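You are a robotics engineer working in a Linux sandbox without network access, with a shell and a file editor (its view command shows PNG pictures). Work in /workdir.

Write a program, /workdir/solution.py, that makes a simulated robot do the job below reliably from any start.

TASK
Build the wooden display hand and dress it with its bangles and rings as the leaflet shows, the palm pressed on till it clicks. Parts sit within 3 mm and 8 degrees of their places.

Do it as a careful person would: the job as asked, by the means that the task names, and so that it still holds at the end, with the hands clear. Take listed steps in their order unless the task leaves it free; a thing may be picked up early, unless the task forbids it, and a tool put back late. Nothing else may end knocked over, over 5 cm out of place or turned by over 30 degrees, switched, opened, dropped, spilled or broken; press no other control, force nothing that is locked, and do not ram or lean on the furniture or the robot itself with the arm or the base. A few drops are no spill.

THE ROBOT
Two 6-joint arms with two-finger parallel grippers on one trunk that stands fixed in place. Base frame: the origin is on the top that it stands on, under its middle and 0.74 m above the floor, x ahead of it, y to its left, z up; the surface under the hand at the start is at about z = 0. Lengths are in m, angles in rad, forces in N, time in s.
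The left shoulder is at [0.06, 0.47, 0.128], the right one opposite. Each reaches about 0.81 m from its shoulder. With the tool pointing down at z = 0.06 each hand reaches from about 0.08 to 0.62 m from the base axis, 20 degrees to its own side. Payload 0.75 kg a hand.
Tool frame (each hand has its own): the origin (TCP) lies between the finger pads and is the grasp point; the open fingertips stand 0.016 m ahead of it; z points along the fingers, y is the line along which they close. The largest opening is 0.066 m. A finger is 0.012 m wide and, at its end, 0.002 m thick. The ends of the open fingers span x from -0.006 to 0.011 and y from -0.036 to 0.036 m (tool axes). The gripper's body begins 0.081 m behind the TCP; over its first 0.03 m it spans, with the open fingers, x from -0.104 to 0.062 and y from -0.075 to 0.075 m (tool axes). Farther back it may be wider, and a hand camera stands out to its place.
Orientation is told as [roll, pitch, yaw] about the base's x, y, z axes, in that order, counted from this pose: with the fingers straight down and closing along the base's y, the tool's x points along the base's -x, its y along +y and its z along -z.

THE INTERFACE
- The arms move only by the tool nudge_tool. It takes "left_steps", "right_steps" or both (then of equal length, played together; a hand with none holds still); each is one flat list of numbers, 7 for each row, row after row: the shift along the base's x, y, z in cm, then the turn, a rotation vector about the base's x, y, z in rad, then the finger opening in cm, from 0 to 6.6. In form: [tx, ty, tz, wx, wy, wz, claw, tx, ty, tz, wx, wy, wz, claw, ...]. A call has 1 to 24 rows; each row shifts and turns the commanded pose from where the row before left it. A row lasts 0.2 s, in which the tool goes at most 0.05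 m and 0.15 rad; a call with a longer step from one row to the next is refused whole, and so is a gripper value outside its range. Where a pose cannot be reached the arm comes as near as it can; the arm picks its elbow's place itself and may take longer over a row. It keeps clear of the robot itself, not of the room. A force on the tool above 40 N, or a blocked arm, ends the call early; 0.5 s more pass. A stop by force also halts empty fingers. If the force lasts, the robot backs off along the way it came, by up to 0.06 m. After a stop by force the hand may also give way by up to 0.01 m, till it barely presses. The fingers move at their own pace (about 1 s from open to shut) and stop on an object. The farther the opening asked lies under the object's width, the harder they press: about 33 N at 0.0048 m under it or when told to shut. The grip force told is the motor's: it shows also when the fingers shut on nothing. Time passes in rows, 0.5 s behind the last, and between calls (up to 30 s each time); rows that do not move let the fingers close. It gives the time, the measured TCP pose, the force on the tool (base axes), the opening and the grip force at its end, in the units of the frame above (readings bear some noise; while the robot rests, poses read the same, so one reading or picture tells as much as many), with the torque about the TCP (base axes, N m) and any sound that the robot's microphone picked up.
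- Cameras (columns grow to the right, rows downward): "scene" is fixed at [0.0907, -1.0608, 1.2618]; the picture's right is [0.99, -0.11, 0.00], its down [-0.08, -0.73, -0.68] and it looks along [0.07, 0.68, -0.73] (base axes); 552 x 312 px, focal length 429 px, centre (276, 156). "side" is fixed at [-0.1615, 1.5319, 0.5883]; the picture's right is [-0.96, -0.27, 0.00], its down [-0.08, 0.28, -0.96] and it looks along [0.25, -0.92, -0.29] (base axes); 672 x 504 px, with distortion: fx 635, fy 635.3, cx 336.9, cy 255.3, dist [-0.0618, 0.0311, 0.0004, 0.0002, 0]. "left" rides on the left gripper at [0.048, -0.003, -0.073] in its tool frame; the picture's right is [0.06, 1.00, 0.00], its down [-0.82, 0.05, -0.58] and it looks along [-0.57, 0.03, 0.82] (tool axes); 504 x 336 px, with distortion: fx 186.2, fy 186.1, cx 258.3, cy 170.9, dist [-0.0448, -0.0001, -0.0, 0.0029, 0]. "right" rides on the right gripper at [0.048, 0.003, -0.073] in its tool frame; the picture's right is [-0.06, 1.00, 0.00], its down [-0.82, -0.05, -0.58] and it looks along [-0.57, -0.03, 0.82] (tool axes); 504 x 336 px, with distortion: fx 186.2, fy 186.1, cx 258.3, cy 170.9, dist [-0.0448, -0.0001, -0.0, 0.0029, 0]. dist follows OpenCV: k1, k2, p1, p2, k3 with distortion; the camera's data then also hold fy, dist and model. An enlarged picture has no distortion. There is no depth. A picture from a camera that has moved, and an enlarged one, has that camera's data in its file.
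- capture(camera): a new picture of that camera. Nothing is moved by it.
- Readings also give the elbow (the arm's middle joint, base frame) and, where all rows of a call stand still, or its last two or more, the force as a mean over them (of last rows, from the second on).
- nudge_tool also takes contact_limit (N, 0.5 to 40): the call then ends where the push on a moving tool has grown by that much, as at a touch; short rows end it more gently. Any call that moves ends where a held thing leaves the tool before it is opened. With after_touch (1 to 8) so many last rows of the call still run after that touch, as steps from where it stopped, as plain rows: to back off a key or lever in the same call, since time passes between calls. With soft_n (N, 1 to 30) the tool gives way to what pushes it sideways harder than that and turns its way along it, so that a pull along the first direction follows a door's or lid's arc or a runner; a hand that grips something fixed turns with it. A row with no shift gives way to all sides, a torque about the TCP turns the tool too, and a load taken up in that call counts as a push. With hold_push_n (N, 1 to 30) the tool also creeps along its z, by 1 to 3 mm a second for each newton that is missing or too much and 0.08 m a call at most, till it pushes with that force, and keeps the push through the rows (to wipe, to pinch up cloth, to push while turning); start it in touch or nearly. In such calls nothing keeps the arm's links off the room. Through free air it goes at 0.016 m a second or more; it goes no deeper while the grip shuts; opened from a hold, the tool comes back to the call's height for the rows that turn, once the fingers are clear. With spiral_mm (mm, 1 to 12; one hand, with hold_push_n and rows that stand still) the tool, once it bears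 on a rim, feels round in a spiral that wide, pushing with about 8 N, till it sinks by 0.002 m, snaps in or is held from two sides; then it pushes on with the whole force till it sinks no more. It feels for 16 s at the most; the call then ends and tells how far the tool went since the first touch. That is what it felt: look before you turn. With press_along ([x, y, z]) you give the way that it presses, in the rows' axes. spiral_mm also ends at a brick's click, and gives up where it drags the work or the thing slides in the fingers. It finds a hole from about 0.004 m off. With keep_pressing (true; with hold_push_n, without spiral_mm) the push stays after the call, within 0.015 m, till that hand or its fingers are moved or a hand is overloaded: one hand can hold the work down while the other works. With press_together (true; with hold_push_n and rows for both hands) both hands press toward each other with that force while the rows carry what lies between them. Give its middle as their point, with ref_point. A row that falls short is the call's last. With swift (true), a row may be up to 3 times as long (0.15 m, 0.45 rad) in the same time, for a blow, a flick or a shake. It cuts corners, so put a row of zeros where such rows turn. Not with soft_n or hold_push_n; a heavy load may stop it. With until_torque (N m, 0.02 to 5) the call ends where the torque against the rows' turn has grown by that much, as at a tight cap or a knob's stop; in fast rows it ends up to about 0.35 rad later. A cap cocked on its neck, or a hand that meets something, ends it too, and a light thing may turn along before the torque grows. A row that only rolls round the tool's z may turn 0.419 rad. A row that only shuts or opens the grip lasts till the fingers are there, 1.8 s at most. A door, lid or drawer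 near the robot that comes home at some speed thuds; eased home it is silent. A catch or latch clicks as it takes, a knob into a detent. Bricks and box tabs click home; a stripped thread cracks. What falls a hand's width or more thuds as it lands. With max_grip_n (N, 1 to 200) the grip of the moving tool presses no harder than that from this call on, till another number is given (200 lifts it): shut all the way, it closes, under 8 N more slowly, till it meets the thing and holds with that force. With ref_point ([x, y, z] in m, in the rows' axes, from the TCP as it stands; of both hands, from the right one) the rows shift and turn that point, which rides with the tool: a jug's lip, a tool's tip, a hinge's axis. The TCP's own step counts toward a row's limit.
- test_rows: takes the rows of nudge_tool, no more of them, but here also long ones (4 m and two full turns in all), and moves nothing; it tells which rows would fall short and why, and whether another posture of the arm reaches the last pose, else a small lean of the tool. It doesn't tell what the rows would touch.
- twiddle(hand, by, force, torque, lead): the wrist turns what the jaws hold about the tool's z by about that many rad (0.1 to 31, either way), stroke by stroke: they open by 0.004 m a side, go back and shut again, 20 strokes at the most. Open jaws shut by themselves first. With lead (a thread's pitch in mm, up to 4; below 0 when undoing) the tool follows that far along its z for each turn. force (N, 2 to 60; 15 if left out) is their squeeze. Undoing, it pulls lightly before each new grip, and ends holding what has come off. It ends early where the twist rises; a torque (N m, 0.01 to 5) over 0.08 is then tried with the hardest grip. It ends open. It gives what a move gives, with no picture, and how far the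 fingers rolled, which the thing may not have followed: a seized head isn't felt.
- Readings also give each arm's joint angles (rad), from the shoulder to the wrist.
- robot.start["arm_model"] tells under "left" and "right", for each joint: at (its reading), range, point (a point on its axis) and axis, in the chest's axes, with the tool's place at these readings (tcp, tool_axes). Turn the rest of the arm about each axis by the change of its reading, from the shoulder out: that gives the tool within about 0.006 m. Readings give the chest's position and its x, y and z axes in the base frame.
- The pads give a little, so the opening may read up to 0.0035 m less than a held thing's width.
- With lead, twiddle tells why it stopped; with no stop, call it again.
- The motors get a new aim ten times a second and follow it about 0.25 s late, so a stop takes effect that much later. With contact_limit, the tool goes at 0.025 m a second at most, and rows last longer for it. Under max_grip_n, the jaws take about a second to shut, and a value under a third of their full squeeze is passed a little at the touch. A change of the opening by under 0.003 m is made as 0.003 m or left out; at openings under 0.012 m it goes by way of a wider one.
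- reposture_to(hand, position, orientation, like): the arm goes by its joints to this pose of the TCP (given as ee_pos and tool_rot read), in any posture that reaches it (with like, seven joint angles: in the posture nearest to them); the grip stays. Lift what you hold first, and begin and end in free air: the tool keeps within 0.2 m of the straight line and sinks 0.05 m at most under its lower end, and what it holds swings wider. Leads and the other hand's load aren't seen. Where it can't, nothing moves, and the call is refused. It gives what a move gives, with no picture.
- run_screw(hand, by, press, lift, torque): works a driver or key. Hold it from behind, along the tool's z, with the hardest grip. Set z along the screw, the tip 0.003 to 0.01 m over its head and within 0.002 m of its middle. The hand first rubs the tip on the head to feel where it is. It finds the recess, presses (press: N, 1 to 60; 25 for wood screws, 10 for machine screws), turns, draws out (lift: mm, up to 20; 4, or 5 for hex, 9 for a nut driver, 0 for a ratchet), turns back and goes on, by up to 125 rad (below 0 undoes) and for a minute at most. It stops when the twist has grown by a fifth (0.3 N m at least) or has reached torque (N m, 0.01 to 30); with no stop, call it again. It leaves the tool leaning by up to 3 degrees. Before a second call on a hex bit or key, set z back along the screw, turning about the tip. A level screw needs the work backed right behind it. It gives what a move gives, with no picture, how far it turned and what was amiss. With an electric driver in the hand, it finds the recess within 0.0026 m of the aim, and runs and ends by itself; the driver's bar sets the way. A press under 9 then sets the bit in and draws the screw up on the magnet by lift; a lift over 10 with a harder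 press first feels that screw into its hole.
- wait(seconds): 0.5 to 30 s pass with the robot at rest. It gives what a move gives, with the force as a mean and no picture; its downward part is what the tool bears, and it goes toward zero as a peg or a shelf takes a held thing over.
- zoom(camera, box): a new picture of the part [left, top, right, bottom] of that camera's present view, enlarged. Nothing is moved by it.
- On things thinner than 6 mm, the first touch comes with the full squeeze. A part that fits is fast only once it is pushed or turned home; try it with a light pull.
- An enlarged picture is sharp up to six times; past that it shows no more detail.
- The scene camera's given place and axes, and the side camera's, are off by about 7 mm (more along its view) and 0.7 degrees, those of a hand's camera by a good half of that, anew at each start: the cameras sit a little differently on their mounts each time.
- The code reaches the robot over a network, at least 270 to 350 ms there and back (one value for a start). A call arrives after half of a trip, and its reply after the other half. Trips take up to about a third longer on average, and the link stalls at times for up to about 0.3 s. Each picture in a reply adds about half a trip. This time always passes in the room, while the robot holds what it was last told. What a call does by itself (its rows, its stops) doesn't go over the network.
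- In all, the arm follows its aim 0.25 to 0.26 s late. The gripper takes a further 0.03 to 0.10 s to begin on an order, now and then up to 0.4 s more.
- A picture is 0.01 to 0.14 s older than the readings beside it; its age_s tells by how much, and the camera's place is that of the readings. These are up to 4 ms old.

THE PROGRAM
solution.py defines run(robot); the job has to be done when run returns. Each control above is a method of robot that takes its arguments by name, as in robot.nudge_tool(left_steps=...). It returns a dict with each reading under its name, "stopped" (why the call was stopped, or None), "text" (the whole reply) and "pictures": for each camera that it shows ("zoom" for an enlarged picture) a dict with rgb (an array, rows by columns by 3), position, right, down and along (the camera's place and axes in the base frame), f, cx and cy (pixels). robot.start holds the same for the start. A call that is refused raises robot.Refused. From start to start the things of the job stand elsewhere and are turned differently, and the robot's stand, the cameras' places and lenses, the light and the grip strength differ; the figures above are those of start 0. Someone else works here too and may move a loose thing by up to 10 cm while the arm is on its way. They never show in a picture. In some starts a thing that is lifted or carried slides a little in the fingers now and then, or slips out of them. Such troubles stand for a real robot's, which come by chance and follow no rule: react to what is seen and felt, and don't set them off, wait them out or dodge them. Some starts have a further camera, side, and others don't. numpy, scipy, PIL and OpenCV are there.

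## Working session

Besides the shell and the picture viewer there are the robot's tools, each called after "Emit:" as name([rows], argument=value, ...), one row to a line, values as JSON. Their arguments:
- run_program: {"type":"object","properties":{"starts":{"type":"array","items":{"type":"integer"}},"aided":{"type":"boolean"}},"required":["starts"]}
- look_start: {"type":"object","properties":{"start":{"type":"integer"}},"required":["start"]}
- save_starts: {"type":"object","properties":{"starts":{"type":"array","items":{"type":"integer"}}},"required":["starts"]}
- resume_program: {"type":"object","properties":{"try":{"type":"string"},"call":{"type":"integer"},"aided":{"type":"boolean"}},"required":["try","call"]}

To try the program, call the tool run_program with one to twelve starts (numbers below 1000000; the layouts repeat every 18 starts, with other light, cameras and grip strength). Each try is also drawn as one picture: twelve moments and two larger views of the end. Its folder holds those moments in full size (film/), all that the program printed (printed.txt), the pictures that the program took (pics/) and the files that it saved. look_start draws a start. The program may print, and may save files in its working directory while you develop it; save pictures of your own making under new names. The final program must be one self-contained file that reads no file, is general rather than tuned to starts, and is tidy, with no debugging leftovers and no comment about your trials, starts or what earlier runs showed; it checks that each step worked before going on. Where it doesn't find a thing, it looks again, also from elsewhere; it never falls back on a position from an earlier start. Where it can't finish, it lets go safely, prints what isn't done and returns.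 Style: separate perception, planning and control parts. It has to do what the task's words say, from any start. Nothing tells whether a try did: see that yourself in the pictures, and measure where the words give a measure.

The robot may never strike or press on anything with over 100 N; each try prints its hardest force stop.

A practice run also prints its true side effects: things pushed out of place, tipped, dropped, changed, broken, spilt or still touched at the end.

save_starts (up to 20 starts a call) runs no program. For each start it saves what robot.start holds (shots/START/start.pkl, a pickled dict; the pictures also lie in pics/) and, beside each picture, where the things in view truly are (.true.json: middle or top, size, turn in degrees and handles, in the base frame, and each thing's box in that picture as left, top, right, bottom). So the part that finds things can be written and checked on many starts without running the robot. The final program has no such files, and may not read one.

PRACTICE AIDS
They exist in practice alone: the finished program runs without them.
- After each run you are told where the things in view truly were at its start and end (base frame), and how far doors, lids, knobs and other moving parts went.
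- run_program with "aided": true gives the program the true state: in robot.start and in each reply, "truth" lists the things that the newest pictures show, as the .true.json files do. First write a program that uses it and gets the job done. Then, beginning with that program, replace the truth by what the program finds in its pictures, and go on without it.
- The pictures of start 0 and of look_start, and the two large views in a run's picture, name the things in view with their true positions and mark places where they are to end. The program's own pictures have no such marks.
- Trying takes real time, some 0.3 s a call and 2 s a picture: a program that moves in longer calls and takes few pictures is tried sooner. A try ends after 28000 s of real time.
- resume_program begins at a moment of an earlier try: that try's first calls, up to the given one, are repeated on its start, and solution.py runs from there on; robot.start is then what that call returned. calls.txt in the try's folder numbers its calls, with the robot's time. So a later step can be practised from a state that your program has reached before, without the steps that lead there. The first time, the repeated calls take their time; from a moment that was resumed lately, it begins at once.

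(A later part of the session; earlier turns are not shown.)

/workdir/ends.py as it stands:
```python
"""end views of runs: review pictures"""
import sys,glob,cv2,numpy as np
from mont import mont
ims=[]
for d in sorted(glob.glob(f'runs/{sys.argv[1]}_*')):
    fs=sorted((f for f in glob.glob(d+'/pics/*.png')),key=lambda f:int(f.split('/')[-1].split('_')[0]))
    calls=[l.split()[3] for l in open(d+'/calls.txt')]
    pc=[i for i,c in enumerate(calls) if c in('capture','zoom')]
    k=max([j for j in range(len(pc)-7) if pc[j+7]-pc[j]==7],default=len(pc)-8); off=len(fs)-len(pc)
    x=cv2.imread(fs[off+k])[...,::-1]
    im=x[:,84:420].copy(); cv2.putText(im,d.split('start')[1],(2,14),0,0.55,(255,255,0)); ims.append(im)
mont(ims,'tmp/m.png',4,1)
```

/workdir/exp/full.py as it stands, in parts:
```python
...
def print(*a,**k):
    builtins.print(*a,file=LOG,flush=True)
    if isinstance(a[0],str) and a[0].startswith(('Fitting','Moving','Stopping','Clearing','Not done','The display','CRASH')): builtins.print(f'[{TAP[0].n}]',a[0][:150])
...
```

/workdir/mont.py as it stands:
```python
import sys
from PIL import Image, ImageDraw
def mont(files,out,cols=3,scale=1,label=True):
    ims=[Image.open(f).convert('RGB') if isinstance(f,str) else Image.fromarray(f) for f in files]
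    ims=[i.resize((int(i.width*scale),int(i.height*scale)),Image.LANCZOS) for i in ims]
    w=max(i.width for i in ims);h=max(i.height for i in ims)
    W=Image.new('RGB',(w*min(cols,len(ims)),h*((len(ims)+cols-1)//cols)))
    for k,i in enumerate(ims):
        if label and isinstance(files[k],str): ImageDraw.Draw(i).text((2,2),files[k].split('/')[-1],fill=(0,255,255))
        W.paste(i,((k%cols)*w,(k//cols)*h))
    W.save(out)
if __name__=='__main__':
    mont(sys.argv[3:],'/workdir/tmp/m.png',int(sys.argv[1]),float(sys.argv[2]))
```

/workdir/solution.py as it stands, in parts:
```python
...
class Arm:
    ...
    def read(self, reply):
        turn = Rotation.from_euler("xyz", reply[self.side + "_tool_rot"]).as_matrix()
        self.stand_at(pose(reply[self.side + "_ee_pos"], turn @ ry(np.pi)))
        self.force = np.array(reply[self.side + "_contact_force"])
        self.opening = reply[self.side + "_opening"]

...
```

Emit:
run_program(starts=[543,544,545,546,547,554,556,557,566,573,576,577])

```text
start 543: the program ran to its end; ended at 988 s after 627 calls; force stops 0; side effects: none; picture: runs/071_start543/film.png
truly, at the start (base frame, m): display foot middle [0.137, 0.081, 0.06], turned -85.0 degrees; wooden wrist middle [0.009, -0.197, 0.038], turned -32.0 degrees; resin bangle middle [0.122, -0.268, 0.008], turned 136.0 degrees; resin bangle middle [0.294, 0.079, 0.008], turned 52.0 degrees; resin bangle middle [0.248, -0.265, 0.008], turned -51.0 degrees; wooden thumb middle [0.0, 0.23, 0.032], turned 144.0 degrees; medium wooden finger middle [0.325, 0.372, 0.049], turned -119.0 degrees; long wooden finger middle [0.284, 0.297, 0.056], turned -119.0 degrees; medium wooden finger middle [0.243, 0.221, 0.049], turned -119.0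 degrees; short wooden finger middle [0.305, 0.334, 0.041], turned -119.0 degrees; band ring middle [0.232, 0.325, 0.023], turned -119.0 degrees; band ring middle [0.199, 0.264, 0.023], turned -119.0 degrees; band ring middle [0.266, 0.386, 0.023], turned -119.0 degrees; wooden palm middle [0.14, -0.067, 0.015], turned 163.0 degrees; peg board middle [0.255, 0.313, 0.012], turned -119.0 degrees; leaflet middle [0.501, 0.254, 0.133], turned -99.0 degrees
truly, at the end (base frame, m): display foot middle [0.149, 0.077, 0.06], turned -164.0 degrees; wooden wrist middle [0.15, 0.077, 0.058], turned -59.0 degrees; resin bangle middle [0.15, 0.078, 0.028], turned 50.0 degrees; resin bangle middle [0.15, 0.077, 0.043], turned -66.0 degrees; resin bangle middle [0.149, 0.076, 0.058], turned 12.0 degrees; wooden thumb middle [0.22, 0.095, 0.172], turned -79.0 degrees; medium wooden finger middle [0.183, 0.086, 0.211], turned -139.0 degrees; long wooden finger middle [0.16, 0.08, 0.221], turned -24.0 degrees; medium wooden finger middle [0.138, 0.074, 0.211], turned -29.0 degrees; short wooden finger middle [0.116, 0.068, 0.2], turned -129.0 degrees; band ring middle [0.182, 0.087, 0.189], turned -169.0 degrees; band ring middle [0.138, 0.074, 0.189], turned -44.0 degrees; band ring middle [0.137, 0.075, 0.198], turned 95.0 degrees; wooden palm middle [0.163, 0.081, 0.141], turned -165.0 degrees; peg board middle [0.255, 0.313, 0.012], turned -119.0 degrees; leaflet middle [0.501, 0.254, 0.133], turned -99.0 degrees
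The display hand is built and dressed.

start 544: the program ran to its end; ended at 1004 s after 648 calls; force stops 0; side effects: none; picture: runs/071_start544/film.png
truly, at the start (base frame, m): display foot middle [0.284, 0.135, 0.06], turned 26.0 degrees; wooden wrist middle [0.054, -0.096, 0.038], turned -174.0 degrees; resin bangle middle [0.239, -0.295, 0.008], turned 58.0 degrees; resin bangle middle [0.375, -0.047, 0.008], turned 154.0 degrees; resin bangle middle [0.5, -0.198, 0.008], turned 145.0 degrees; wooden thumb middle [0.346, 0.472, 0.032], turned 150.0 degrees; medium wooden finger middle [0.278, 0.473, 0.049], turned -87.0 degrees; long wooden finger middle [0.283, 0.387, 0.056], turned -87.0 degrees; medium wooden finger middle [0.288, 0.301, 0.049], turned -87.0 degrees; short wooden finger middle [0.281, 0.43, 0.041], turned -87.0 degrees; band ring middle [0.224, 0.384, 0.023], turned -87.0 degrees; band ring middle [0.228, 0.314, 0.023], turned -87.0 degrees; band ring middle [0.22, 0.454, 0.023], turned -87.0 degrees; wooden palm middle [0.076, -0.208, 0.015], turned -12.0 degrees; peg board middle [0.25, 0.385, 0.012], turned -87.0 degrees; leaflet middle [0.633, 0.41, 0.133], turned -91.0 degrees
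truly, at the end (base frame, m): display foot middle [0.234, 0.088, 0.06], turned 116.0 degrees; wooden wrist middle [0.235, 0.089, 0.058], turned -85.0 degrees; resin bangle middle [0.234, 0.088, 0.028], turned 48.0 degrees; resin bangle middle [0.235, 0.089, 0.043], turned 117.0 degrees; resin bangle middle [0.236, 0.088, 0.058], turned -145.0 degrees; wooden thumb middle [0.266, 0.022, 0.172], turned -152.0 degrees; medium wooden finger middle [0.249, 0.058, 0.211], turned -81.0 degrees; long wooden finger middle [0.239, 0.078, 0.221], turned -79.0 degrees; medium wooden finger middle [0.229, 0.099, 0.211], turned -83.0 degrees; short wooden finger middle [0.219, 0.12, 0.2], turned 153.0 degrees; band ring middle [0.249, 0.058, 0.19], turned 129.0 degrees; band ring middle [0.229, 0.1, 0.189], turned -113.0 degrees; band ring middle [0.23, 0.1, 0.198], turned 98.0 degrees; wooden palm middle [0.24, 0.076, 0.141], turned 116.0 degrees; peg board middle [0.247, 0.385, 0.012], turned -87.0 degrees; leaflet middle [0.633, 0.41, 0.133], turned -91.0 degrees
The display hand is built and dressed.

start 545: the program ran to its end; ended at 932 s after 602 calls; force stops 0; side effects: none; picture: runs/071_start545/film.png
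truly, at the start (base frame, m): display foot middle [0.185, -0.065, 0.06], turned 97.0 degrees; wooden wrist middle [0.234, -0.205, 0.038], turned -51.0 degrees; resin bangle middle [0.052, -0.318, 0.008], turned 128.0 degrees; resin bangle middle [0.245, -0.323, 0.008], turned -88.0 degrees; resin bangle middle [0.389, -0.204, 0.008], turned 6.0 degrees; wooden thumb middle [0.325, 0.06, 0.032], turned -42.0 degrees; medium wooden finger middle [0.171, 0.287, 0.049], turned -76.0 degrees; long wooden finger middle [0.192, 0.203, 0.056], turned -76.0 degrees; medium wooden finger middle [0.214, 0.12, 0.049], turned -76.0 degrees; short wooden finger middle [0.181, 0.245, 0.041], turned -76.0 degrees; band ring middle [0.135, 0.189, 0.023], turned -76.0 degrees; band ring middle [0.152, 0.121, 0.023], turned -76.0 degrees; band ring middle [0.117, 0.256, 0.023], turned -76.0 degrees; wooden palm middle [0.011, -0.127, 0.015], turned 22.0 degrees; leaflet middle [0.518, 0.241, 0.133], turned -98.0 degrees; peg board middle [0.16, 0.195, 0.012], turned -76.0 degrees
truly, at the end (base frame, m): display foot middle [0.185, -0.065, 0.06], turned 97.0 degrees; wooden wrist middle [0.185, -0.066, 0.058], turned -36.0 degrees; resin bangle middle [0.185, -0.066, 0.028], turned -133.0 degrees; resin bangle middle [0.184, -0.066, 0.043], turned 11.0 degrees; resin bangle middle [0.184, -0.065, 0.058], turned 44.0 degrees; wooden thumb middle [0.193, -0.138, 0.172], turned -84.0 degrees; medium wooden finger middle [0.189, -0.099, 0.211], turned -19.0 degrees; long wooden finger middle [0.186, -0.076, 0.221], turned -123.0 degrees; medium wooden finger middle [0.184, -0.054, 0.211], turned -123.0 degrees; short wooden finger middle [0.181, -0.031, 0.2], turned -53.0 degrees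; band ring middle [0.189, -0.1, 0.189], turned -63.0 degrees; band ring middle [0.183, -0.053, 0.189], turned -130.0 degrees; band ring middle [0.184, -0.053, 0.198], turned 177.0 degrees; wooden palm middle [0.187, -0.079, 0.141], turned 97.0 degrees; leaflet middle [0.518, 0.241, 0.133], turned -98.0 degrees; necklace case middle [0.56, -0.54, 0.053], turned -87.0 degrees
The display hand is built and dressed.

start 546: the program ran to its end; ended at 927 s after 589 calls; force stops 0; side effects: none; picture: runs/071_start546/film.png
truly, at the start (base frame, m): display foot middle [0.185, -0.031, 0.06], turned -89.0 degrees; wooden wrist middle [-0.074, -0.072, 0.038], turned -87.0 degrees; resin bangle middle [0.153, -0.339, 0.008], turned -11.0 degrees; resin bangle middle [0.189, -0.239, 0.008], turned 5.0 degrees; resin bangle middle [0.346, -0.082, 0.008], turned -105.0 degrees; wooden thumb middle [0.316, 0.057, 0.032], turned -28.0 degrees; medium wooden finger middle [0.309, 0.357, 0.049], turned -101.0 degrees; long wooden finger middle [0.293, 0.273, 0.056], turned -101.0 degrees; medium wooden finger middle [0.277, 0.188, 0.049], turned -101.0 degrees; short wooden finger middle [0.301, 0.315, 0.041], turned -101.0 degrees; band ring middle [0.235, 0.284, 0.023], turned -101.0 degrees; band ring middle [0.222, 0.215, 0.023], turned -101.0 degrees; band ring middle [0.248, 0.353, 0.023], turned -101.0 degrees; wooden palm middle [0.342, -0.377, 0.015], turned 111.0 degrees; necklace case middle [0.56, -0.44, 0.053], turned -87.0 degrees; necklace case middle [0.56, -0.44, 0.018], turned -94.0 degrees
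truly, at the end (base frame, m): display foot middle [0.196, 0.078, 0.06], turned -178.0 degrees; wooden wrist middle [0.196, 0.078, 0.058], turned -99.0 degrees; resin bangle middle [0.197, 0.077, 0.028], turned -168.0 degrees; resin bangle middle [0.196, 0.079, 0.043], turned 21.0 degrees; resin bangle middle [0.197, 0.079, 0.058], turned -128.0 degrees; wooden thumb middle [0.27, 0.079, 0.172], turned 67.0 degrees; medium wooden finger middle [0.231, 0.078, 0.211], turned -120.0 degrees; long wooden finger middle [0.208, 0.078, 0.221], turned -111.0 degrees; medium wooden finger middle [0.185, 0.078, 0.211], turned -92.0 degrees; short wooden finger middle [0.162, 0.077, 0.2], turned -112.0 degrees; band ring middle [0.231, 0.079, 0.189], turned 90.0 degrees; band ring middle [0.184, 0.078, 0.189], turned -5.0 degrees; band ring middle [0.184, 0.077, 0.198], turned -84.0 degrees; wooden palm middle [0.21, 0.078, 0.141], turned -180.0 degrees; peg board middle [0.26, 0.28, 0.012], turned -101.0 degrees; necklace case middle [0.56, -0.44, 0.053], turned -87.0 degrees
The display hand is built and dressed.

start 547: the program ran to its end; ended at 950 s after 596 calls; force stops 0; side effects: none; picture: runs/071_start547/film.png
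truly, at the start (base frame, m): display foot middle [0.186, -0.062, 0.06], turned -91.0 degrees; wooden wrist middle [0.347, -0.024, 0.038], turned -33.0 degrees; resin bangle middle [0.148, -0.28, 0.008], turned 126.0 degrees; resin bangle middle [0.416, -0.142, 0.008], turned 171.0 degrees; resin bangle middle [0.348, -0.426, 0.008], turned -22.0 degrees; wooden thumb middle [0.208, 0.092, 0.032], turned 118.0 degrees; medium wooden finger middle [0.443, 0.218, 0.049], turned -120.0 degrees; long wooden finger middle [0.4, 0.144, 0.056], turned -120.0 degrees; medium wooden finger middle [0.357, 0.07, 0.049], turned -120.0 degrees; short wooden finger middle [0.422, 0.181, 0.041], turned -120.0 degrees; band ring middle [0.349, 0.174, 0.023], turned -120.0 degrees; band ring middle [0.314, 0.113, 0.023], turned -120.0 degrees; band ring middle [0.384, 0.234, 0.023], turned -120.0 degrees; wooden palm middle [0.423, -0.277, 0.015], turned -179.0 degrees; peg board middle [0.371, 0.161, 0.012], turned -120.0 degrees; leaflet middle [0.602, 0.061, 0.133], turned -90.0 degrees
truly, at the end (base frame, m): display foot middle [0.158, 0.004, 0.06], turned 179.0 degrees; wooden wrist middle [0.158, 0.005, 0.058], turned -50.0 degrees; resin bangle middle [0.159, 0.006, 0.028], turned 69.0 degrees; resin bangle middle [0.159, 0.005, 0.043], turned 114.0 degrees; resin bangle middle [0.158, 0.004, 0.058], turned -4.0 degrees; wooden thumb middle [0.231, -0.001, 0.172], turned -150.0 degrees; medium wooden finger middle [0.193, 0.002, 0.211], turned -95.0 degrees; long wooden finger middle [0.17, 0.003, 0.221], turned -106.0 degrees; medium wooden finger middle [0.147, 0.005, 0.211], turned -33.0 degrees; short wooden finger middle [0.124, 0.006, 0.2], turned -54.0 degrees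; band ring middle [0.194, 0.001, 0.189], turned 86.0 degrees; band ring middle [0.147, 0.006, 0.189], turned -91.0 degrees; band ring middle [0.146, 0.005, 0.198], turned -126.0 degrees; wooden palm middle [0.172, 0.003, 0.141], turned 176.0 degrees; peg board middle [0.371, 0.161, 0.012], turned -120.0 degrees
The display hand is built and dressed.

start 554: the program ran to its end; ended at 943 s after 609 calls; force stops 0; side effects: none; picture: runs/071_start554/film.png
truly, at the start (base frame, m): display foot middle [0.222, -0.059, 0.06], turned -165.0 degrees; wooden wrist middle [0.416, -0.147, 0.038], turned 5.0 degrees; resin bangle middle [0.453, -0.452, 0.008], turned -178.0 degrees; resin bangle middle [0.166, -0.224, 0.008], turned 146.0 degrees; resin bangle middle [0.527, -0.21, 0.008], turned 30.0 degrees; wooden thumb middle [0.283, -0.171, 0.032], turned -50.0 degrees; medium wooden finger middle [0.376, 0.252, 0.049], turned -85.0 degrees; long wooden finger middle [0.383, 0.166, 0.056], turned -85.0 degrees; medium wooden finger middle [0.39, 0.08, 0.049], turned -85.0 degrees; short wooden finger middle [0.379, 0.209, 0.041], turned -85.0 degrees; band ring middle [0.324, 0.161, 0.023], turned -85.0 degrees; band ring middle [0.33, 0.091, 0.023], turned -85.0 degrees; band ring middle [0.318, 0.231, 0.023], turned -85.0 degrees; wooden palm middle [0.312, -0.347, 0.015], turned 101.0 degrees; peg board middle [0.349, 0.163, 0.012], turned -85.0 degrees; leaflet middle [0.635, 0.129, 0.133], turned -94.0 degrees
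truly, at the end (base frame, m): display foot middle [0.195, 0.077, 0.06], turned 180.0 degrees; wooden wrist middle [0.195, 0.078, 0.058], turned 35.0 degrees; resin bangle middle [0.195, 0.078, 0.028], turned -175.0 degrees; resin bangle middle [0.195, 0.08, 0.043], turned 143.0 degrees; resin bangle middle [0.197, 0.079, 0.058], turned 10.0 degrees; wooden thumb middle [0.269, 0.075, 0.172], turned -131.0 degrees; medium wooden finger middle [0.23, 0.077, 0.211], turned -156.0 degrees; long wooden finger middle [0.207, 0.077, 0.221], turned -7.0 degrees; medium wooden finger middle [0.184, 0.078, 0.211], turned 0.0 degrees; short wooden finger middle [0.161, 0.078, 0.2], turned -90.0 degrees; band ring middle [0.23, 0.077, 0.189], turned -74.0 degrees; band ring middle [0.183, 0.078, 0.189], turned 21.0 degrees; band ring middle [0.184, 0.078, 0.198], turned -41.0 degrees; wooden palm middle [0.209, 0.077, 0.141], turned 179.0 degrees; peg board middle [0.349, 0.163, 0.012], turned -85.0 degrees; necklace case middle [0.66, -0.54, 0.053], turned -87.0 degrees
The display hand is built and dressed.

start 556: the program ran to its end; ended at 1020 s after 644 calls; force stops 0; side effects: none; picture: runs/071_start556/film.png
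truly, at the start (base frame, m): display foot middle [0.396, -0.05, 0.06], turned 14.0 degrees; wooden wrist middle [0.229, -0.391, 0.038], turned 34.0 degrees; resin bangle middle [0.127, -0.149, 0.008], turned 13.0 degrees; resin bangle middle [0.26, -0.282, 0.008], turned -103.0 degrees; resin bangle middle [0.373, -0.362, 0.008], turned -13.0 degrees; wooden thumb middle [0.254, 0.032, 0.032], turned -155.0 degrees; medium wooden finger middle [0.196, 0.315, 0.049], turned -65.0 degrees; long wooden finger middle [0.233, 0.237, 0.056], turned -65.0 degrees; medium wooden finger middle [0.27, 0.16, 0.049], turned -65.0 degrees; short wooden finger middle [0.215, 0.276, 0.041], turned -65.0 degrees; band ring middle [0.18, 0.212, 0.023], turned -65.0 degrees; band ring middle [0.21, 0.149, 0.023], turned -65.0 degrees; band ring middle [0.15, 0.276, 0.023], turned -65.0 degrees; wooden palm middle [0.42, -0.205, 0.015], turned 170.0 degrees; leaflet middle [0.602, 0.322, 0.133], turned -95.0 degrees; peg board middle [0.203, 0.223, 0.012], turned -65.0 degrees
truly, at the end (base frame, m): display foot middle [0.341, 0.004, 0.06], turned 61.0 degrees; wooden wrist middle [0.34, 0.004, 0.058], turned -9.0 degrees; resin bangle middle [0.34, 0.005, 0.028], turned 13.0 degrees; resin bangle middle [0.341, 0.005, 0.043], turned -63.0 degrees; resin bangle middle [0.342, 0.004, 0.058], turned 52.0 degrees; wooden thumb middle [0.305, -0.06, 0.172], turned 123.0 degrees; medium wooden finger middle [0.324, -0.026, 0.211], turned -153.0 degrees; long wooden finger middle [0.335, -0.006, 0.221], turned 123.0 degrees; medium wooden finger middle [0.347, 0.014, 0.211], turned -152.0 degrees; short wooden finger middle [0.357, 0.034, 0.2], turned -170.0 degrees; band ring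 middle [0.324, -0.027, 0.189], turned -83.0 degrees; band ring middle [0.346, 0.014, 0.189], turned 113.0 degrees; band ring middle [0.347, 0.013, 0.198], turned 175.0 degrees; wooden palm middle [0.334, -0.008, 0.141], turned 61.0 degrees; peg board middle [0.202, 0.225, 0.012], turned -65.0 degrees; leaflet middle [0.602, 0.322, 0.133], turned -95.0 degrees
The display hand is built and dressed.

start 557: the program ran to its end; ended at 1037 s after 676 calls; force stops 0; side effects: none; picture: runs/071_start557/film.png
truly, at the start (base frame, m): display foot middle [0.354, 0.035, 0.06], turned -96.0 degrees; wooden wrist middle [0.185, -0.027, 0.038], turned 49.0 degrees; resin bangle middle [0.214, -0.242, 0.008], turned -141.0 degrees; resin bangle middle [0.108, -0.124, 0.008], turned -1.0 degrees; resin bangle middle [0.396, -0.322, 0.008], turned 65.0 degrees; wooden thumb middle [0.173, 0.047, 0.032], turned 53.0 degrees; medium wooden finger middle [0.285, 0.327, 0.049], turned -105.0 degrees; long wooden finger middle [0.262, 0.244, 0.056], turned -105.0 degrees; medium wooden finger middle [0.239, 0.161, 0.049], turned -105.0 degrees; short wooden finger middle [0.274, 0.285, 0.041], turned -105.0 degrees; band ring middle [0.205, 0.259, 0.023], turned -105.0 degrees; band ring middle [0.187, 0.192, 0.023], turned -105.0 degrees; band ring middle [0.224, 0.327, 0.023], turned -105.0 degrees; wooden palm middle [0.373, -0.162, 0.015], turned 21.0 degrees; necklace case middle [0.61, -0.44, 0.053], turned -87.0 degrees; necklace case middle [0.61, -0.44, 0.018], turned -94.0 degrees
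truly, at the end (base frame, m): display foot middle [0.318, 0.037, 0.06], turned 84.0 degrees; wooden wrist middle [0.318, 0.036, 0.058], turned 57.0 degrees; resin bangle middle [0.317, 0.036, 0.028], turned -83.0 degrees; resin bangle middle [0.318, 0.037, 0.043], turned -70.0 degrees; resin bangle middle [0.319, 0.035, 0.058], turned 134.0 degrees; wooden thumb middle [0.31, -0.036, 0.172], turned -38.0 degrees; medium wooden finger middle [0.314, 0.003, 0.211], turned -173.0 degrees; long wooden finger middle [0.317, 0.025, 0.221], turned 164.0 degrees; medium wooden finger middle [0.32, 0.048, 0.211], turned -97.0 degrees; short wooden finger middle [0.322, 0.071, 0.2], turned 166.0 degrees; band ring middle [0.314, 0.003, 0.189], turned -98.0 degrees; band ring middle [0.32, 0.049, 0.189], turned 175.0 degrees; band ring middle [0.319, 0.048, 0.198], turned 136.0 degrees; wooden palm middle [0.317, 0.023, 0.141], turned 84.0 degrees; leaflet middle [0.528, 0.393, 0.133], turned -96.0 degrees; peg board middle [0.23, 0.248, 0.012], turned -106.0 degrees
The display hand is built and dressed.

start 566: the program ran to its end; ended at 940 s after 585 calls; force stops 0; side effects: none; picture: runs/071_start566/film.png
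truly, at the start (base frame, m): display foot middle [0.272, -0.022, 0.06], turned 114.0 degrees; wooden wrist middle [0.139, -0.184, 0.038], turned 77.0 degrees; resin bangle middle [0.231, -0.367, 0.008], turned -142.0 degrees; resin bangle middle [0.368, -0.48, 0.008], turned -122.0 degrees; resin bangle middle [0.49, -0.232, 0.008], turned -73.0 degrees; wooden thumb middle [0.407, 0.013, 0.032], turned -65.0 degrees; medium wooden finger middle [0.262, 0.271, 0.049], turned -110.0 degrees; long wooden finger middle [0.233, 0.19, 0.056], turned -110.0 degrees; medium wooden finger middle [0.205, 0.109, 0.049], turned -110.0 degrees; short wooden finger middle [0.248, 0.231, 0.041], turned -110.0 degrees; band ring middle [0.178, 0.21, 0.023], turned -110.0 degrees; band ring middle [0.154, 0.144, 0.023], turned -110.0 degrees; band ring middle [0.201, 0.276, 0.023], turned -110.0 degrees; wooden palm middle [0.341, -0.218, 0.015], turned -160.0 degrees; peg board middle [0.202, 0.202, 0.012], turned -110.0 degrees; leaflet middle [0.57, 0.189, 0.133], turned -88.0 degrees
truly, at the end (base frame, m): display foot middle [0.276, -0.02, 0.06], turned 85.0 degrees; wooden wrist middle [0.276, -0.02, 0.058], turned 64.0 degrees; resin bangle middle [0.275, -0.02, 0.028], turned -39.0 degrees; resin bangle middle [0.277, -0.021, 0.043], turned -7.0 degrees; resin bangle middle [0.275, -0.021, 0.058], turned -17.0 degrees; wooden thumb middle [0.268, -0.092, 0.172], turned -128.0 degrees; medium wooden finger middle [0.272, -0.054, 0.211], turned -71.0 degrees; long wooden finger middle [0.275, -0.031, 0.221], turned 170.0 degrees; medium wooden finger middle [0.277, -0.008, 0.211], turned -104.0 degrees; short wooden finger middle [0.279, 0.015, 0.2], turned -118.0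 degrees; band ring middle [0.272, -0.055, 0.189], turned -122.0 degrees; band ring middle [0.277, -0.008, 0.189], turned -81.0 degrees; band ring middle [0.277, -0.009, 0.198], turned -106.0 degrees; wooden palm middle [0.274, -0.034, 0.141], turned 84.0 degrees; peg board middle [0.2, 0.203, 0.012], turned -109.0 degrees; necklace case middle [0.61, -0.49, 0.053], turned -87.0 degrees
The display hand is built and dressed.

start 573: the program ran to its end; ended at 1058 s after 638 calls; force stops 0; side effects: none; picture: runs/071_start573/film.png
truly, at the start (base frame, m): display foot middle [0.156, 0.036, 0.06], turned 7.0 degrees; wooden wrist middle [0.285, 0.17, 0.038], turned -175.0 degrees; resin bangle middle [0.174, -0.244, 0.008], turned 64.0 degrees; resin bangle middle [0.359, 0.009, 0.008], turned -169.0 degrees; resin bangle middle [0.433, -0.194, 0.008], turned -103.0 degrees; wooden thumb middle [0.311, 0.406, 0.032], turned 49.0 degrees; medium wooden finger middle [0.198, 0.351, 0.049], turned -87.0 degrees; long wooden finger middle [0.203, 0.265, 0.056], turned -87.0 degrees; medium wooden finger middle [0.207, 0.18, 0.049], turned -87.0 degrees; short wooden finger middle [0.2, 0.308, 0.041], turned -87.0 degrees; band ring middle [0.144, 0.262, 0.023], turned -87.0 degrees; band ring middle [0.147, 0.192, 0.023], turned -87.0 degrees; band ring middle [0.14, 0.332, 0.023], turned -87.0 degrees; wooden palm middle [0.298, -0.152, 0.015], turned 92.0 degrees; necklace case middle [0.56, -0.44, 0.053], turned -87.0 degrees; necklace case middle [0.56, -0.44, 0.018], turned -94.0 degrees
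truly, at the end (base frame, m): display foot middle [0.169, 0.048, 0.06], turned -155.0 degrees; wooden wrist middle [0.169, 0.05, 0.058], turned 151.0 degrees; resin bangle middle [0.168, 0.05, 0.028], turned 103.0 degrees; resin bangle middle [0.168, 0.05, 0.043], turned 131.0 degrees; resin bangle middle [0.169, 0.051, 0.058], turned -81.0 degrees; wooden thumb middle [0.236, 0.079, 0.172], turned 93.0 degrees; medium wooden finger middle [0.201, 0.062, 0.211], turned 10.0 degrees; long wooden finger middle [0.18, 0.053, 0.221], turned 9.0 degrees; medium wooden finger middle [0.159, 0.044, 0.211], turned 21.0 degrees; short wooden finger middle [0.138, 0.034, 0.2], turned -86.0 degrees; band ring middle [0.202, 0.063, 0.189], turned -67.0 degrees; band ring middle [0.158, 0.044, 0.189], turned 7.0 degrees; band ring middle [0.16, 0.043, 0.198], turned -143.0 degrees; wooden palm middle [0.182, 0.054, 0.141], turned -155.0 degrees; leaflet middle [0.508, 0.328, 0.133], turned -97.0 degrees; peg board middle [0.168, 0.264, 0.012], turned -87.0 degrees
The display hand is built and dressed.

start 576: the program ran to its end; ended at 1133 s after 706 calls; force stops 0; side effects: none; picture: runs/071_start576/film.png
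truly, at the start (base frame, m): display foot middle [0.314, 0.021, 0.06], turned 60.0 degrees; wooden wrist middle [0.111, 0.251, 0.038], turned -161.0 degrees; resin bangle middle [0.403, -0.148, 0.008], turned -28.0 degrees; resin bangle middle [0.165, -0.046, 0.008], turned 79.0 degrees; resin bangle middle [0.2, -0.257, 0.008], turned -170.0 degrees; wooden thumb middle [0.072, 0.034, 0.032], turned 154.0 degrees; medium wooden finger middle [0.255, 0.349, 0.049], turned -62.0 degrees; long wooden finger middle [0.295, 0.273, 0.056], turned -62.0 degrees; medium wooden finger middle [0.335, 0.197, 0.049], turned -62.0 degrees; short wooden finger middle [0.275, 0.311, 0.041], turned -62.0 degrees; band ring middle [0.243, 0.245, 0.023], turned -62.0 degrees; band ring middle [0.276, 0.184, 0.023], turned -62.0 degrees; band ring middle [0.21, 0.307, 0.023], turned -62.0 degrees; wooden palm middle [0.36, -0.349, 0.015], turned 178.0 degrees; necklace case middle [0.56, -0.44, 0.053], turned -87.0 degrees; necklace case middle [0.56, -0.44, 0.018], turned -94.0 degrees
truly, at the end (base frame, m): display foot middle [0.359, 0.04, 0.06], turned 60.0 degrees; wooden wrist middle [0.36, 0.039, 0.058], turned -146.0 degrees; resin bangle middle [0.36, 0.039, 0.028], turned -14.0 degrees; resin bangle middle [0.36, 0.039, 0.043], turned 67.0 degrees; resin bangle middle [0.359, 0.04, 0.058], turned 140.0 degrees; wooden thumb middle [0.32, -0.022, 0.172], turned 88.0 degrees; medium wooden finger middle [0.341, 0.011, 0.211], turned -136.0 degrees; long wooden finger middle [0.353, 0.03, 0.221], turned -178.0 degrees; medium wooden finger middle [0.365, 0.05, 0.211], turned 172.0 degrees; short wooden finger middle [0.377, 0.069, 0.2], turned -168.0 degrees; band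 ring middle [0.341, 0.011, 0.189], turned -77.0 degrees; band ring middle [0.365, 0.051, 0.189], turned -12.0 degrees; band ring middle [0.365, 0.05, 0.198], turned 159.0 degrees; wooden palm middle [0.352, 0.028, 0.141], turned 58.0 degrees; leaflet middle [0.505, 0.338, 0.133], turned -90.0 degrees; peg board middle [0.263, 0.262, 0.012], turned -62.0 degrees
Fitting the white bangle: the white bangle is not where it was.
The display hand is built and dressed.

start 577: the program ran to its end; ended at 935 s after 610 calls; force stops 0; side effects: none; picture: runs/071_start577/film.png
truly, at the start (base frame, m): display foot middle [0.351, 0.036, 0.06], turned 15.0 degrees; wooden wrist middle [0.184, -0.035, 0.038], turned -27.0 degrees; resin bangle middle [0.182, -0.195, 0.008], turned -2.0 degrees; resin bangle middle [0.566, -0.181, 0.008], turned -139.0 degrees; wooden thumb middle [0.396, 0.196, 0.032], turned 31.0 degrees; medium wooden finger middle [0.275, 0.348, 0.049], turned -73.0 degrees; long wooden finger middle [0.3, 0.266, 0.056], turned -73.0 degrees; medium wooden finger middle [0.325, 0.183, 0.049], turned -73.0 degrees; short wooden finger middle [0.288, 0.307, 0.041], turned -73.0 degrees; band ring middle [0.244, 0.249, 0.023], turned -73.0 degrees; band ring middle [0.264, 0.182, 0.023], turned -73.0 degrees; band ring middle [0.223, 0.316, 0.023], turned -73.0 degrees; wooden palm middle [0.381, -0.104, 0.015], turned -14.0 degrees; peg board middle [0.268, 0.256, 0.012], turned -73.0 degrees; necklace case middle [0.66, -0.44, 0.053], turned -87.0 degrees; leaflet middle [0.584, 0.372, 0.133], turned -97.0 degrees
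truly, at the end (base frame, m): display foot middle [0.355, 0.028, 0.06], turned 69.0 degrees; wooden wrist middle [0.356, 0.028, 0.058], turned -2.0 degrees; resin bangle middle [0.355, 0.028, 0.028], turned 29.0 degrees; resin bangle middle [0.355, 0.028, 0.043], turned 51.0 degrees; resin bangle middle [0.356, 0.027, 0.058], turned -71.0 degrees; wooden thumb middle [0.328, -0.04, 0.172], turned 66.0 degrees; medium wooden finger middle [0.342, -0.004, 0.211], turned -58.0 degrees; long wooden finger middle [0.351, 0.018, 0.221], turned -87.0 degrees; medium wooden finger middle [0.36, 0.039, 0.211], turned -95.0 degrees; short wooden finger middle [0.368, 0.06, 0.2], turned 173.0 degrees; band ring middle [0.342, -0.004, 0.189], turned -74.0 degrees; band ring middle [0.36, 0.04, 0.189], turned 116.0 degrees; band ring middle [0.359, 0.038, 0.198], turned -35.0 degrees; wooden palm middle [0.35, 0.015, 0.141], turned 68.0 degrees; peg board middle [0.268, 0.257, 0.012], turned -73.0 degrees; leaflet middle [0.584, 0.372, 0.133], turned -97.0 degrees
The display hand is built and dressed.
```

```bash
cd /workdir; python3 ends.py 071 && cp tmp/m.png tmp/rings071.png; ls runs/071_start543/film | tail -5; python3 - <<'E'
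import glob,cv2,numpy as np
from mont import mont
ims=[]
for d in sorted(glob.glob('runs/071_*')):
    f=sorted(glob.glob(d+'/film/*.png'))[-1]; x=cv2.imread(f)[...,::-1]; v=x.astype(float)
    g=cv2.GaussianBlur((v[...,1]-np.maximum(v[...,0],v[...,2])).clip(0),(0,0),2.5)
    ims.append((d,x,g))
print(f,x.shape)
E
```

```text
07_443s.png
08_617s.png
09_725s.png
10_850s.png
11_988s.png
runs/071_start577/film/11_935s.png (400, 640, 3)
```

View /workdir/tmp/rings071.png

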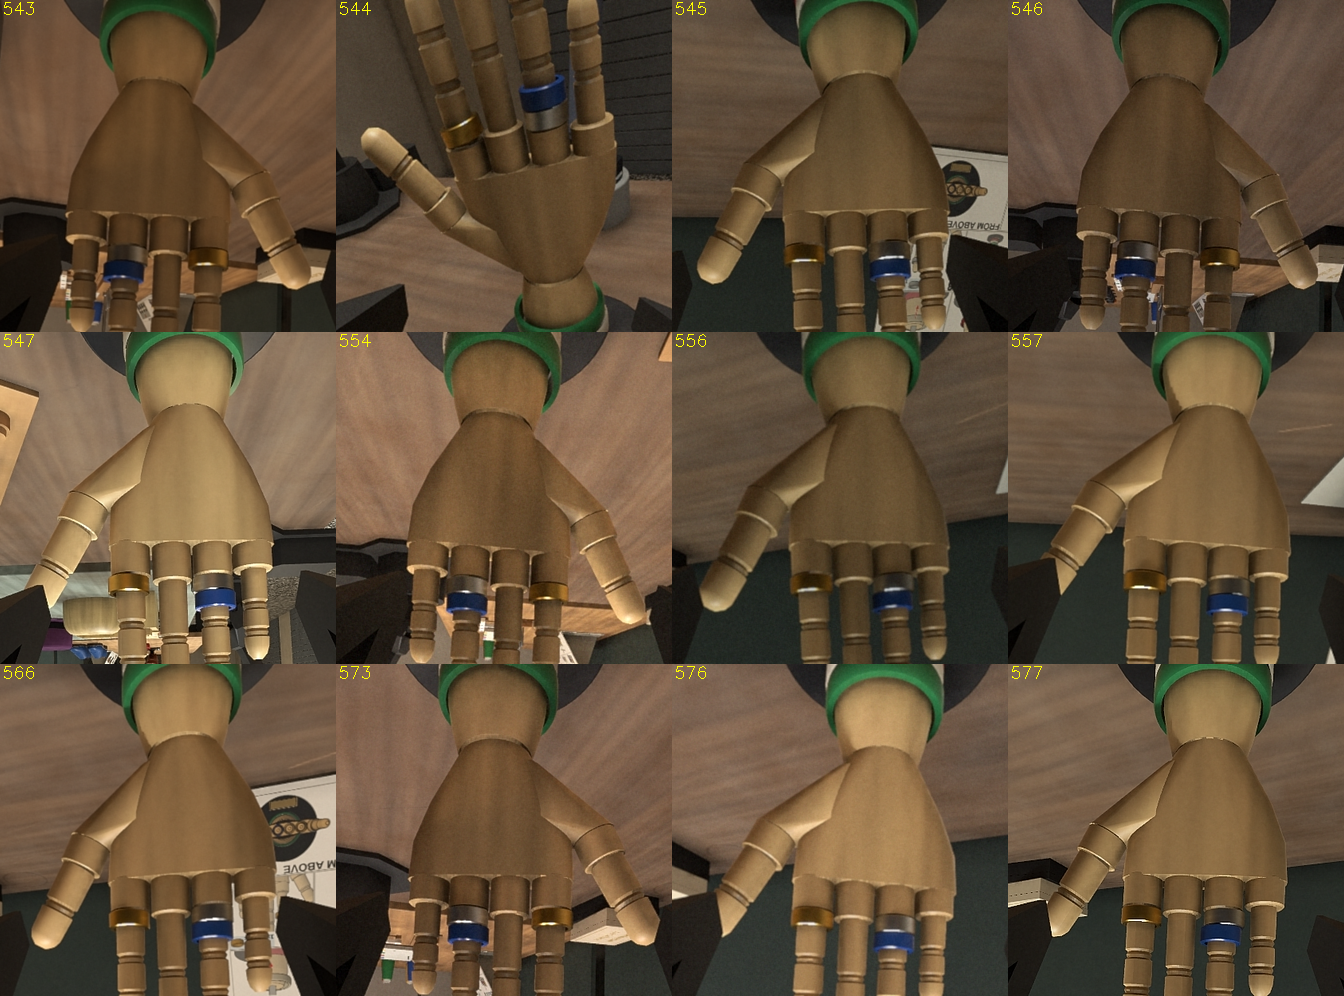

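```bash
cd /workdir && python3 - <<'E'
import glob,cv2,numpy as np,ast
from mont import mont
ims=[]
for d in sorted(glob.glob('runs/071_*')):
    x=cv2.imread(sorted(glob.glob(d+'/film/*.png'))[-1])[...,::-1]
    im=cv2.resize(x[100:290,225:375],None,fx=2,fy=2,interpolation=cv2.INTER_CUBIC); im=np.clip(im*1.3,0,255).astype(np.uint8)
    cv2.putText(im,d.split('start')[1],(2,14),0,0.55,(255,255,0)); ims.append(im)
mont(ims,'tmp/m.png',4,1)
s=open('solution.py').read(); t=ast.parse(s)
print('unused:',[n.name for n in ast.walk(t) if isinstance(n,(ast.FunctionDef,ast.ClassDef)) and s.count(n.name)<2 and not n.name.startswith('__')])
E
cmp solution.py bak/solution071.py && cmp solution.py runs/071_start577/solution.py && echo "same as tested"; grep -nE "^(import|from) " solution.py; grep -nE "#" solution.py | grep -vE "# =====|^[0-9]+:# " ; grep -n "print(" solution.py; cat runs/071_*/printed.txt | sort | uniq -c
```

```text
unused: []
same as tested
8:from copy import copy
9:from itertools import chain, product
11:import cv2
12:import numpy as np
13:from scipy.optimize import linear_sum_assignment
14:from scipy.spatial import ConvexHull
15:from scipy.spatial.distance import cdist
16:from scipy.spatial.transform import Rotation
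1417:        height = length * (0.65 if name == "little" else 0.55)  # On a finger the tips close between two knuckles.
2341:            print("The palm sits down on the wrist after several presses, but its click was not heard.")
2354:                print(f"Moving the foot: {trouble}.")
2385:                print(f"Fitting the {name}: {trouble}.")
2464:                print(f"The {name} is no longer in its place.")
2478:                print(f"Clearing the {side} hand: {trouble}.")
2486:        print(f"Stopping: {trouble}.")
2489:    print("Not done: " + ", ".join(left) + "." if left else "The display hand is built and dressed.")
      1 Fitting the white bangle: the white bangle is not where it was.
     12 The display hand is built and dressed.
```

View /workdir/tmp/m.png

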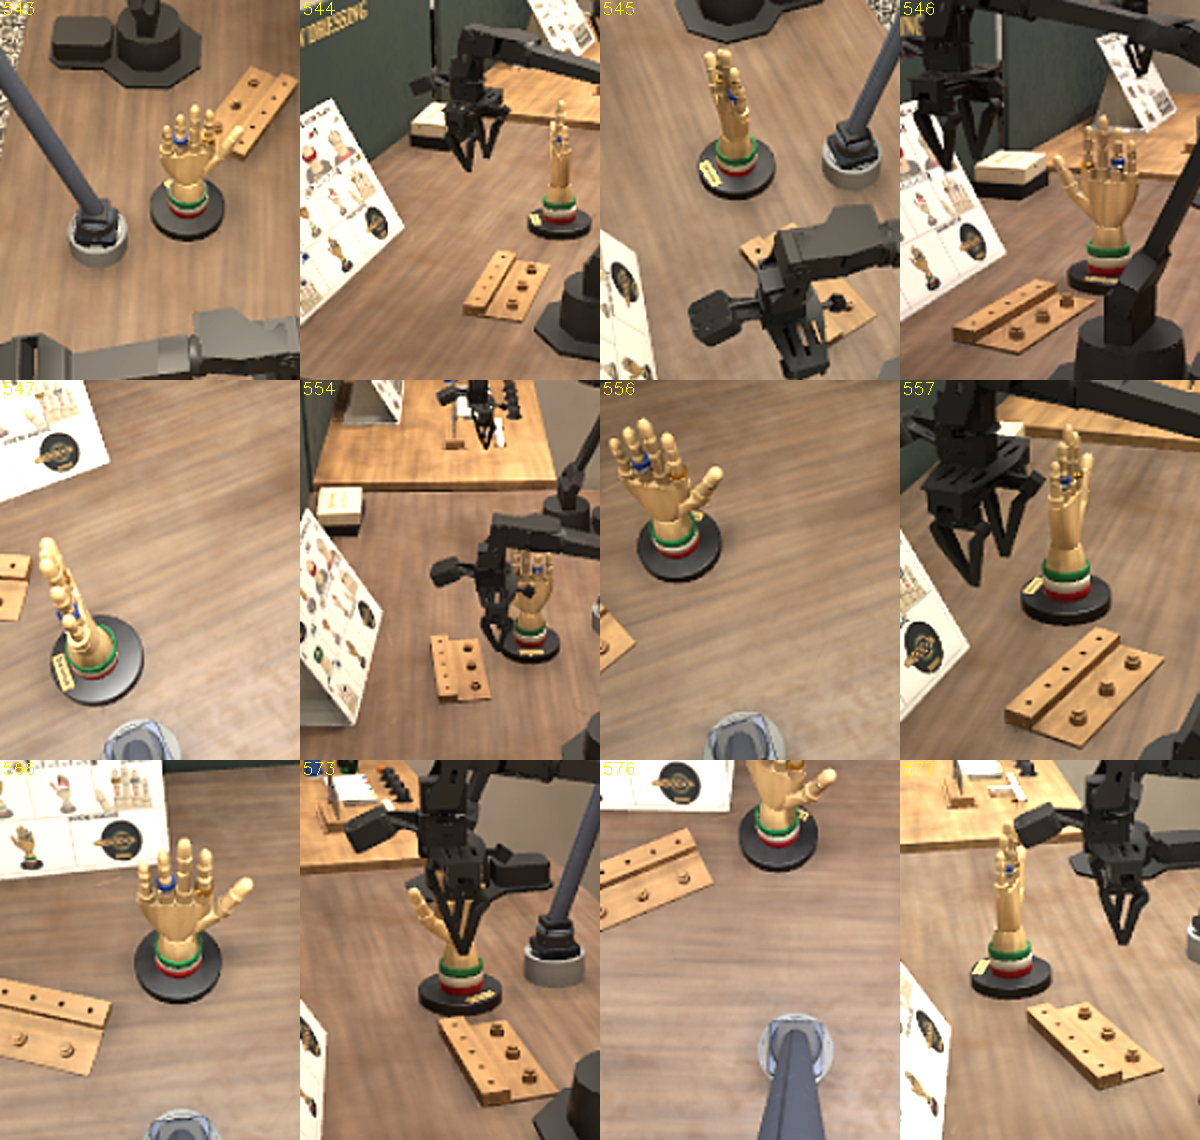

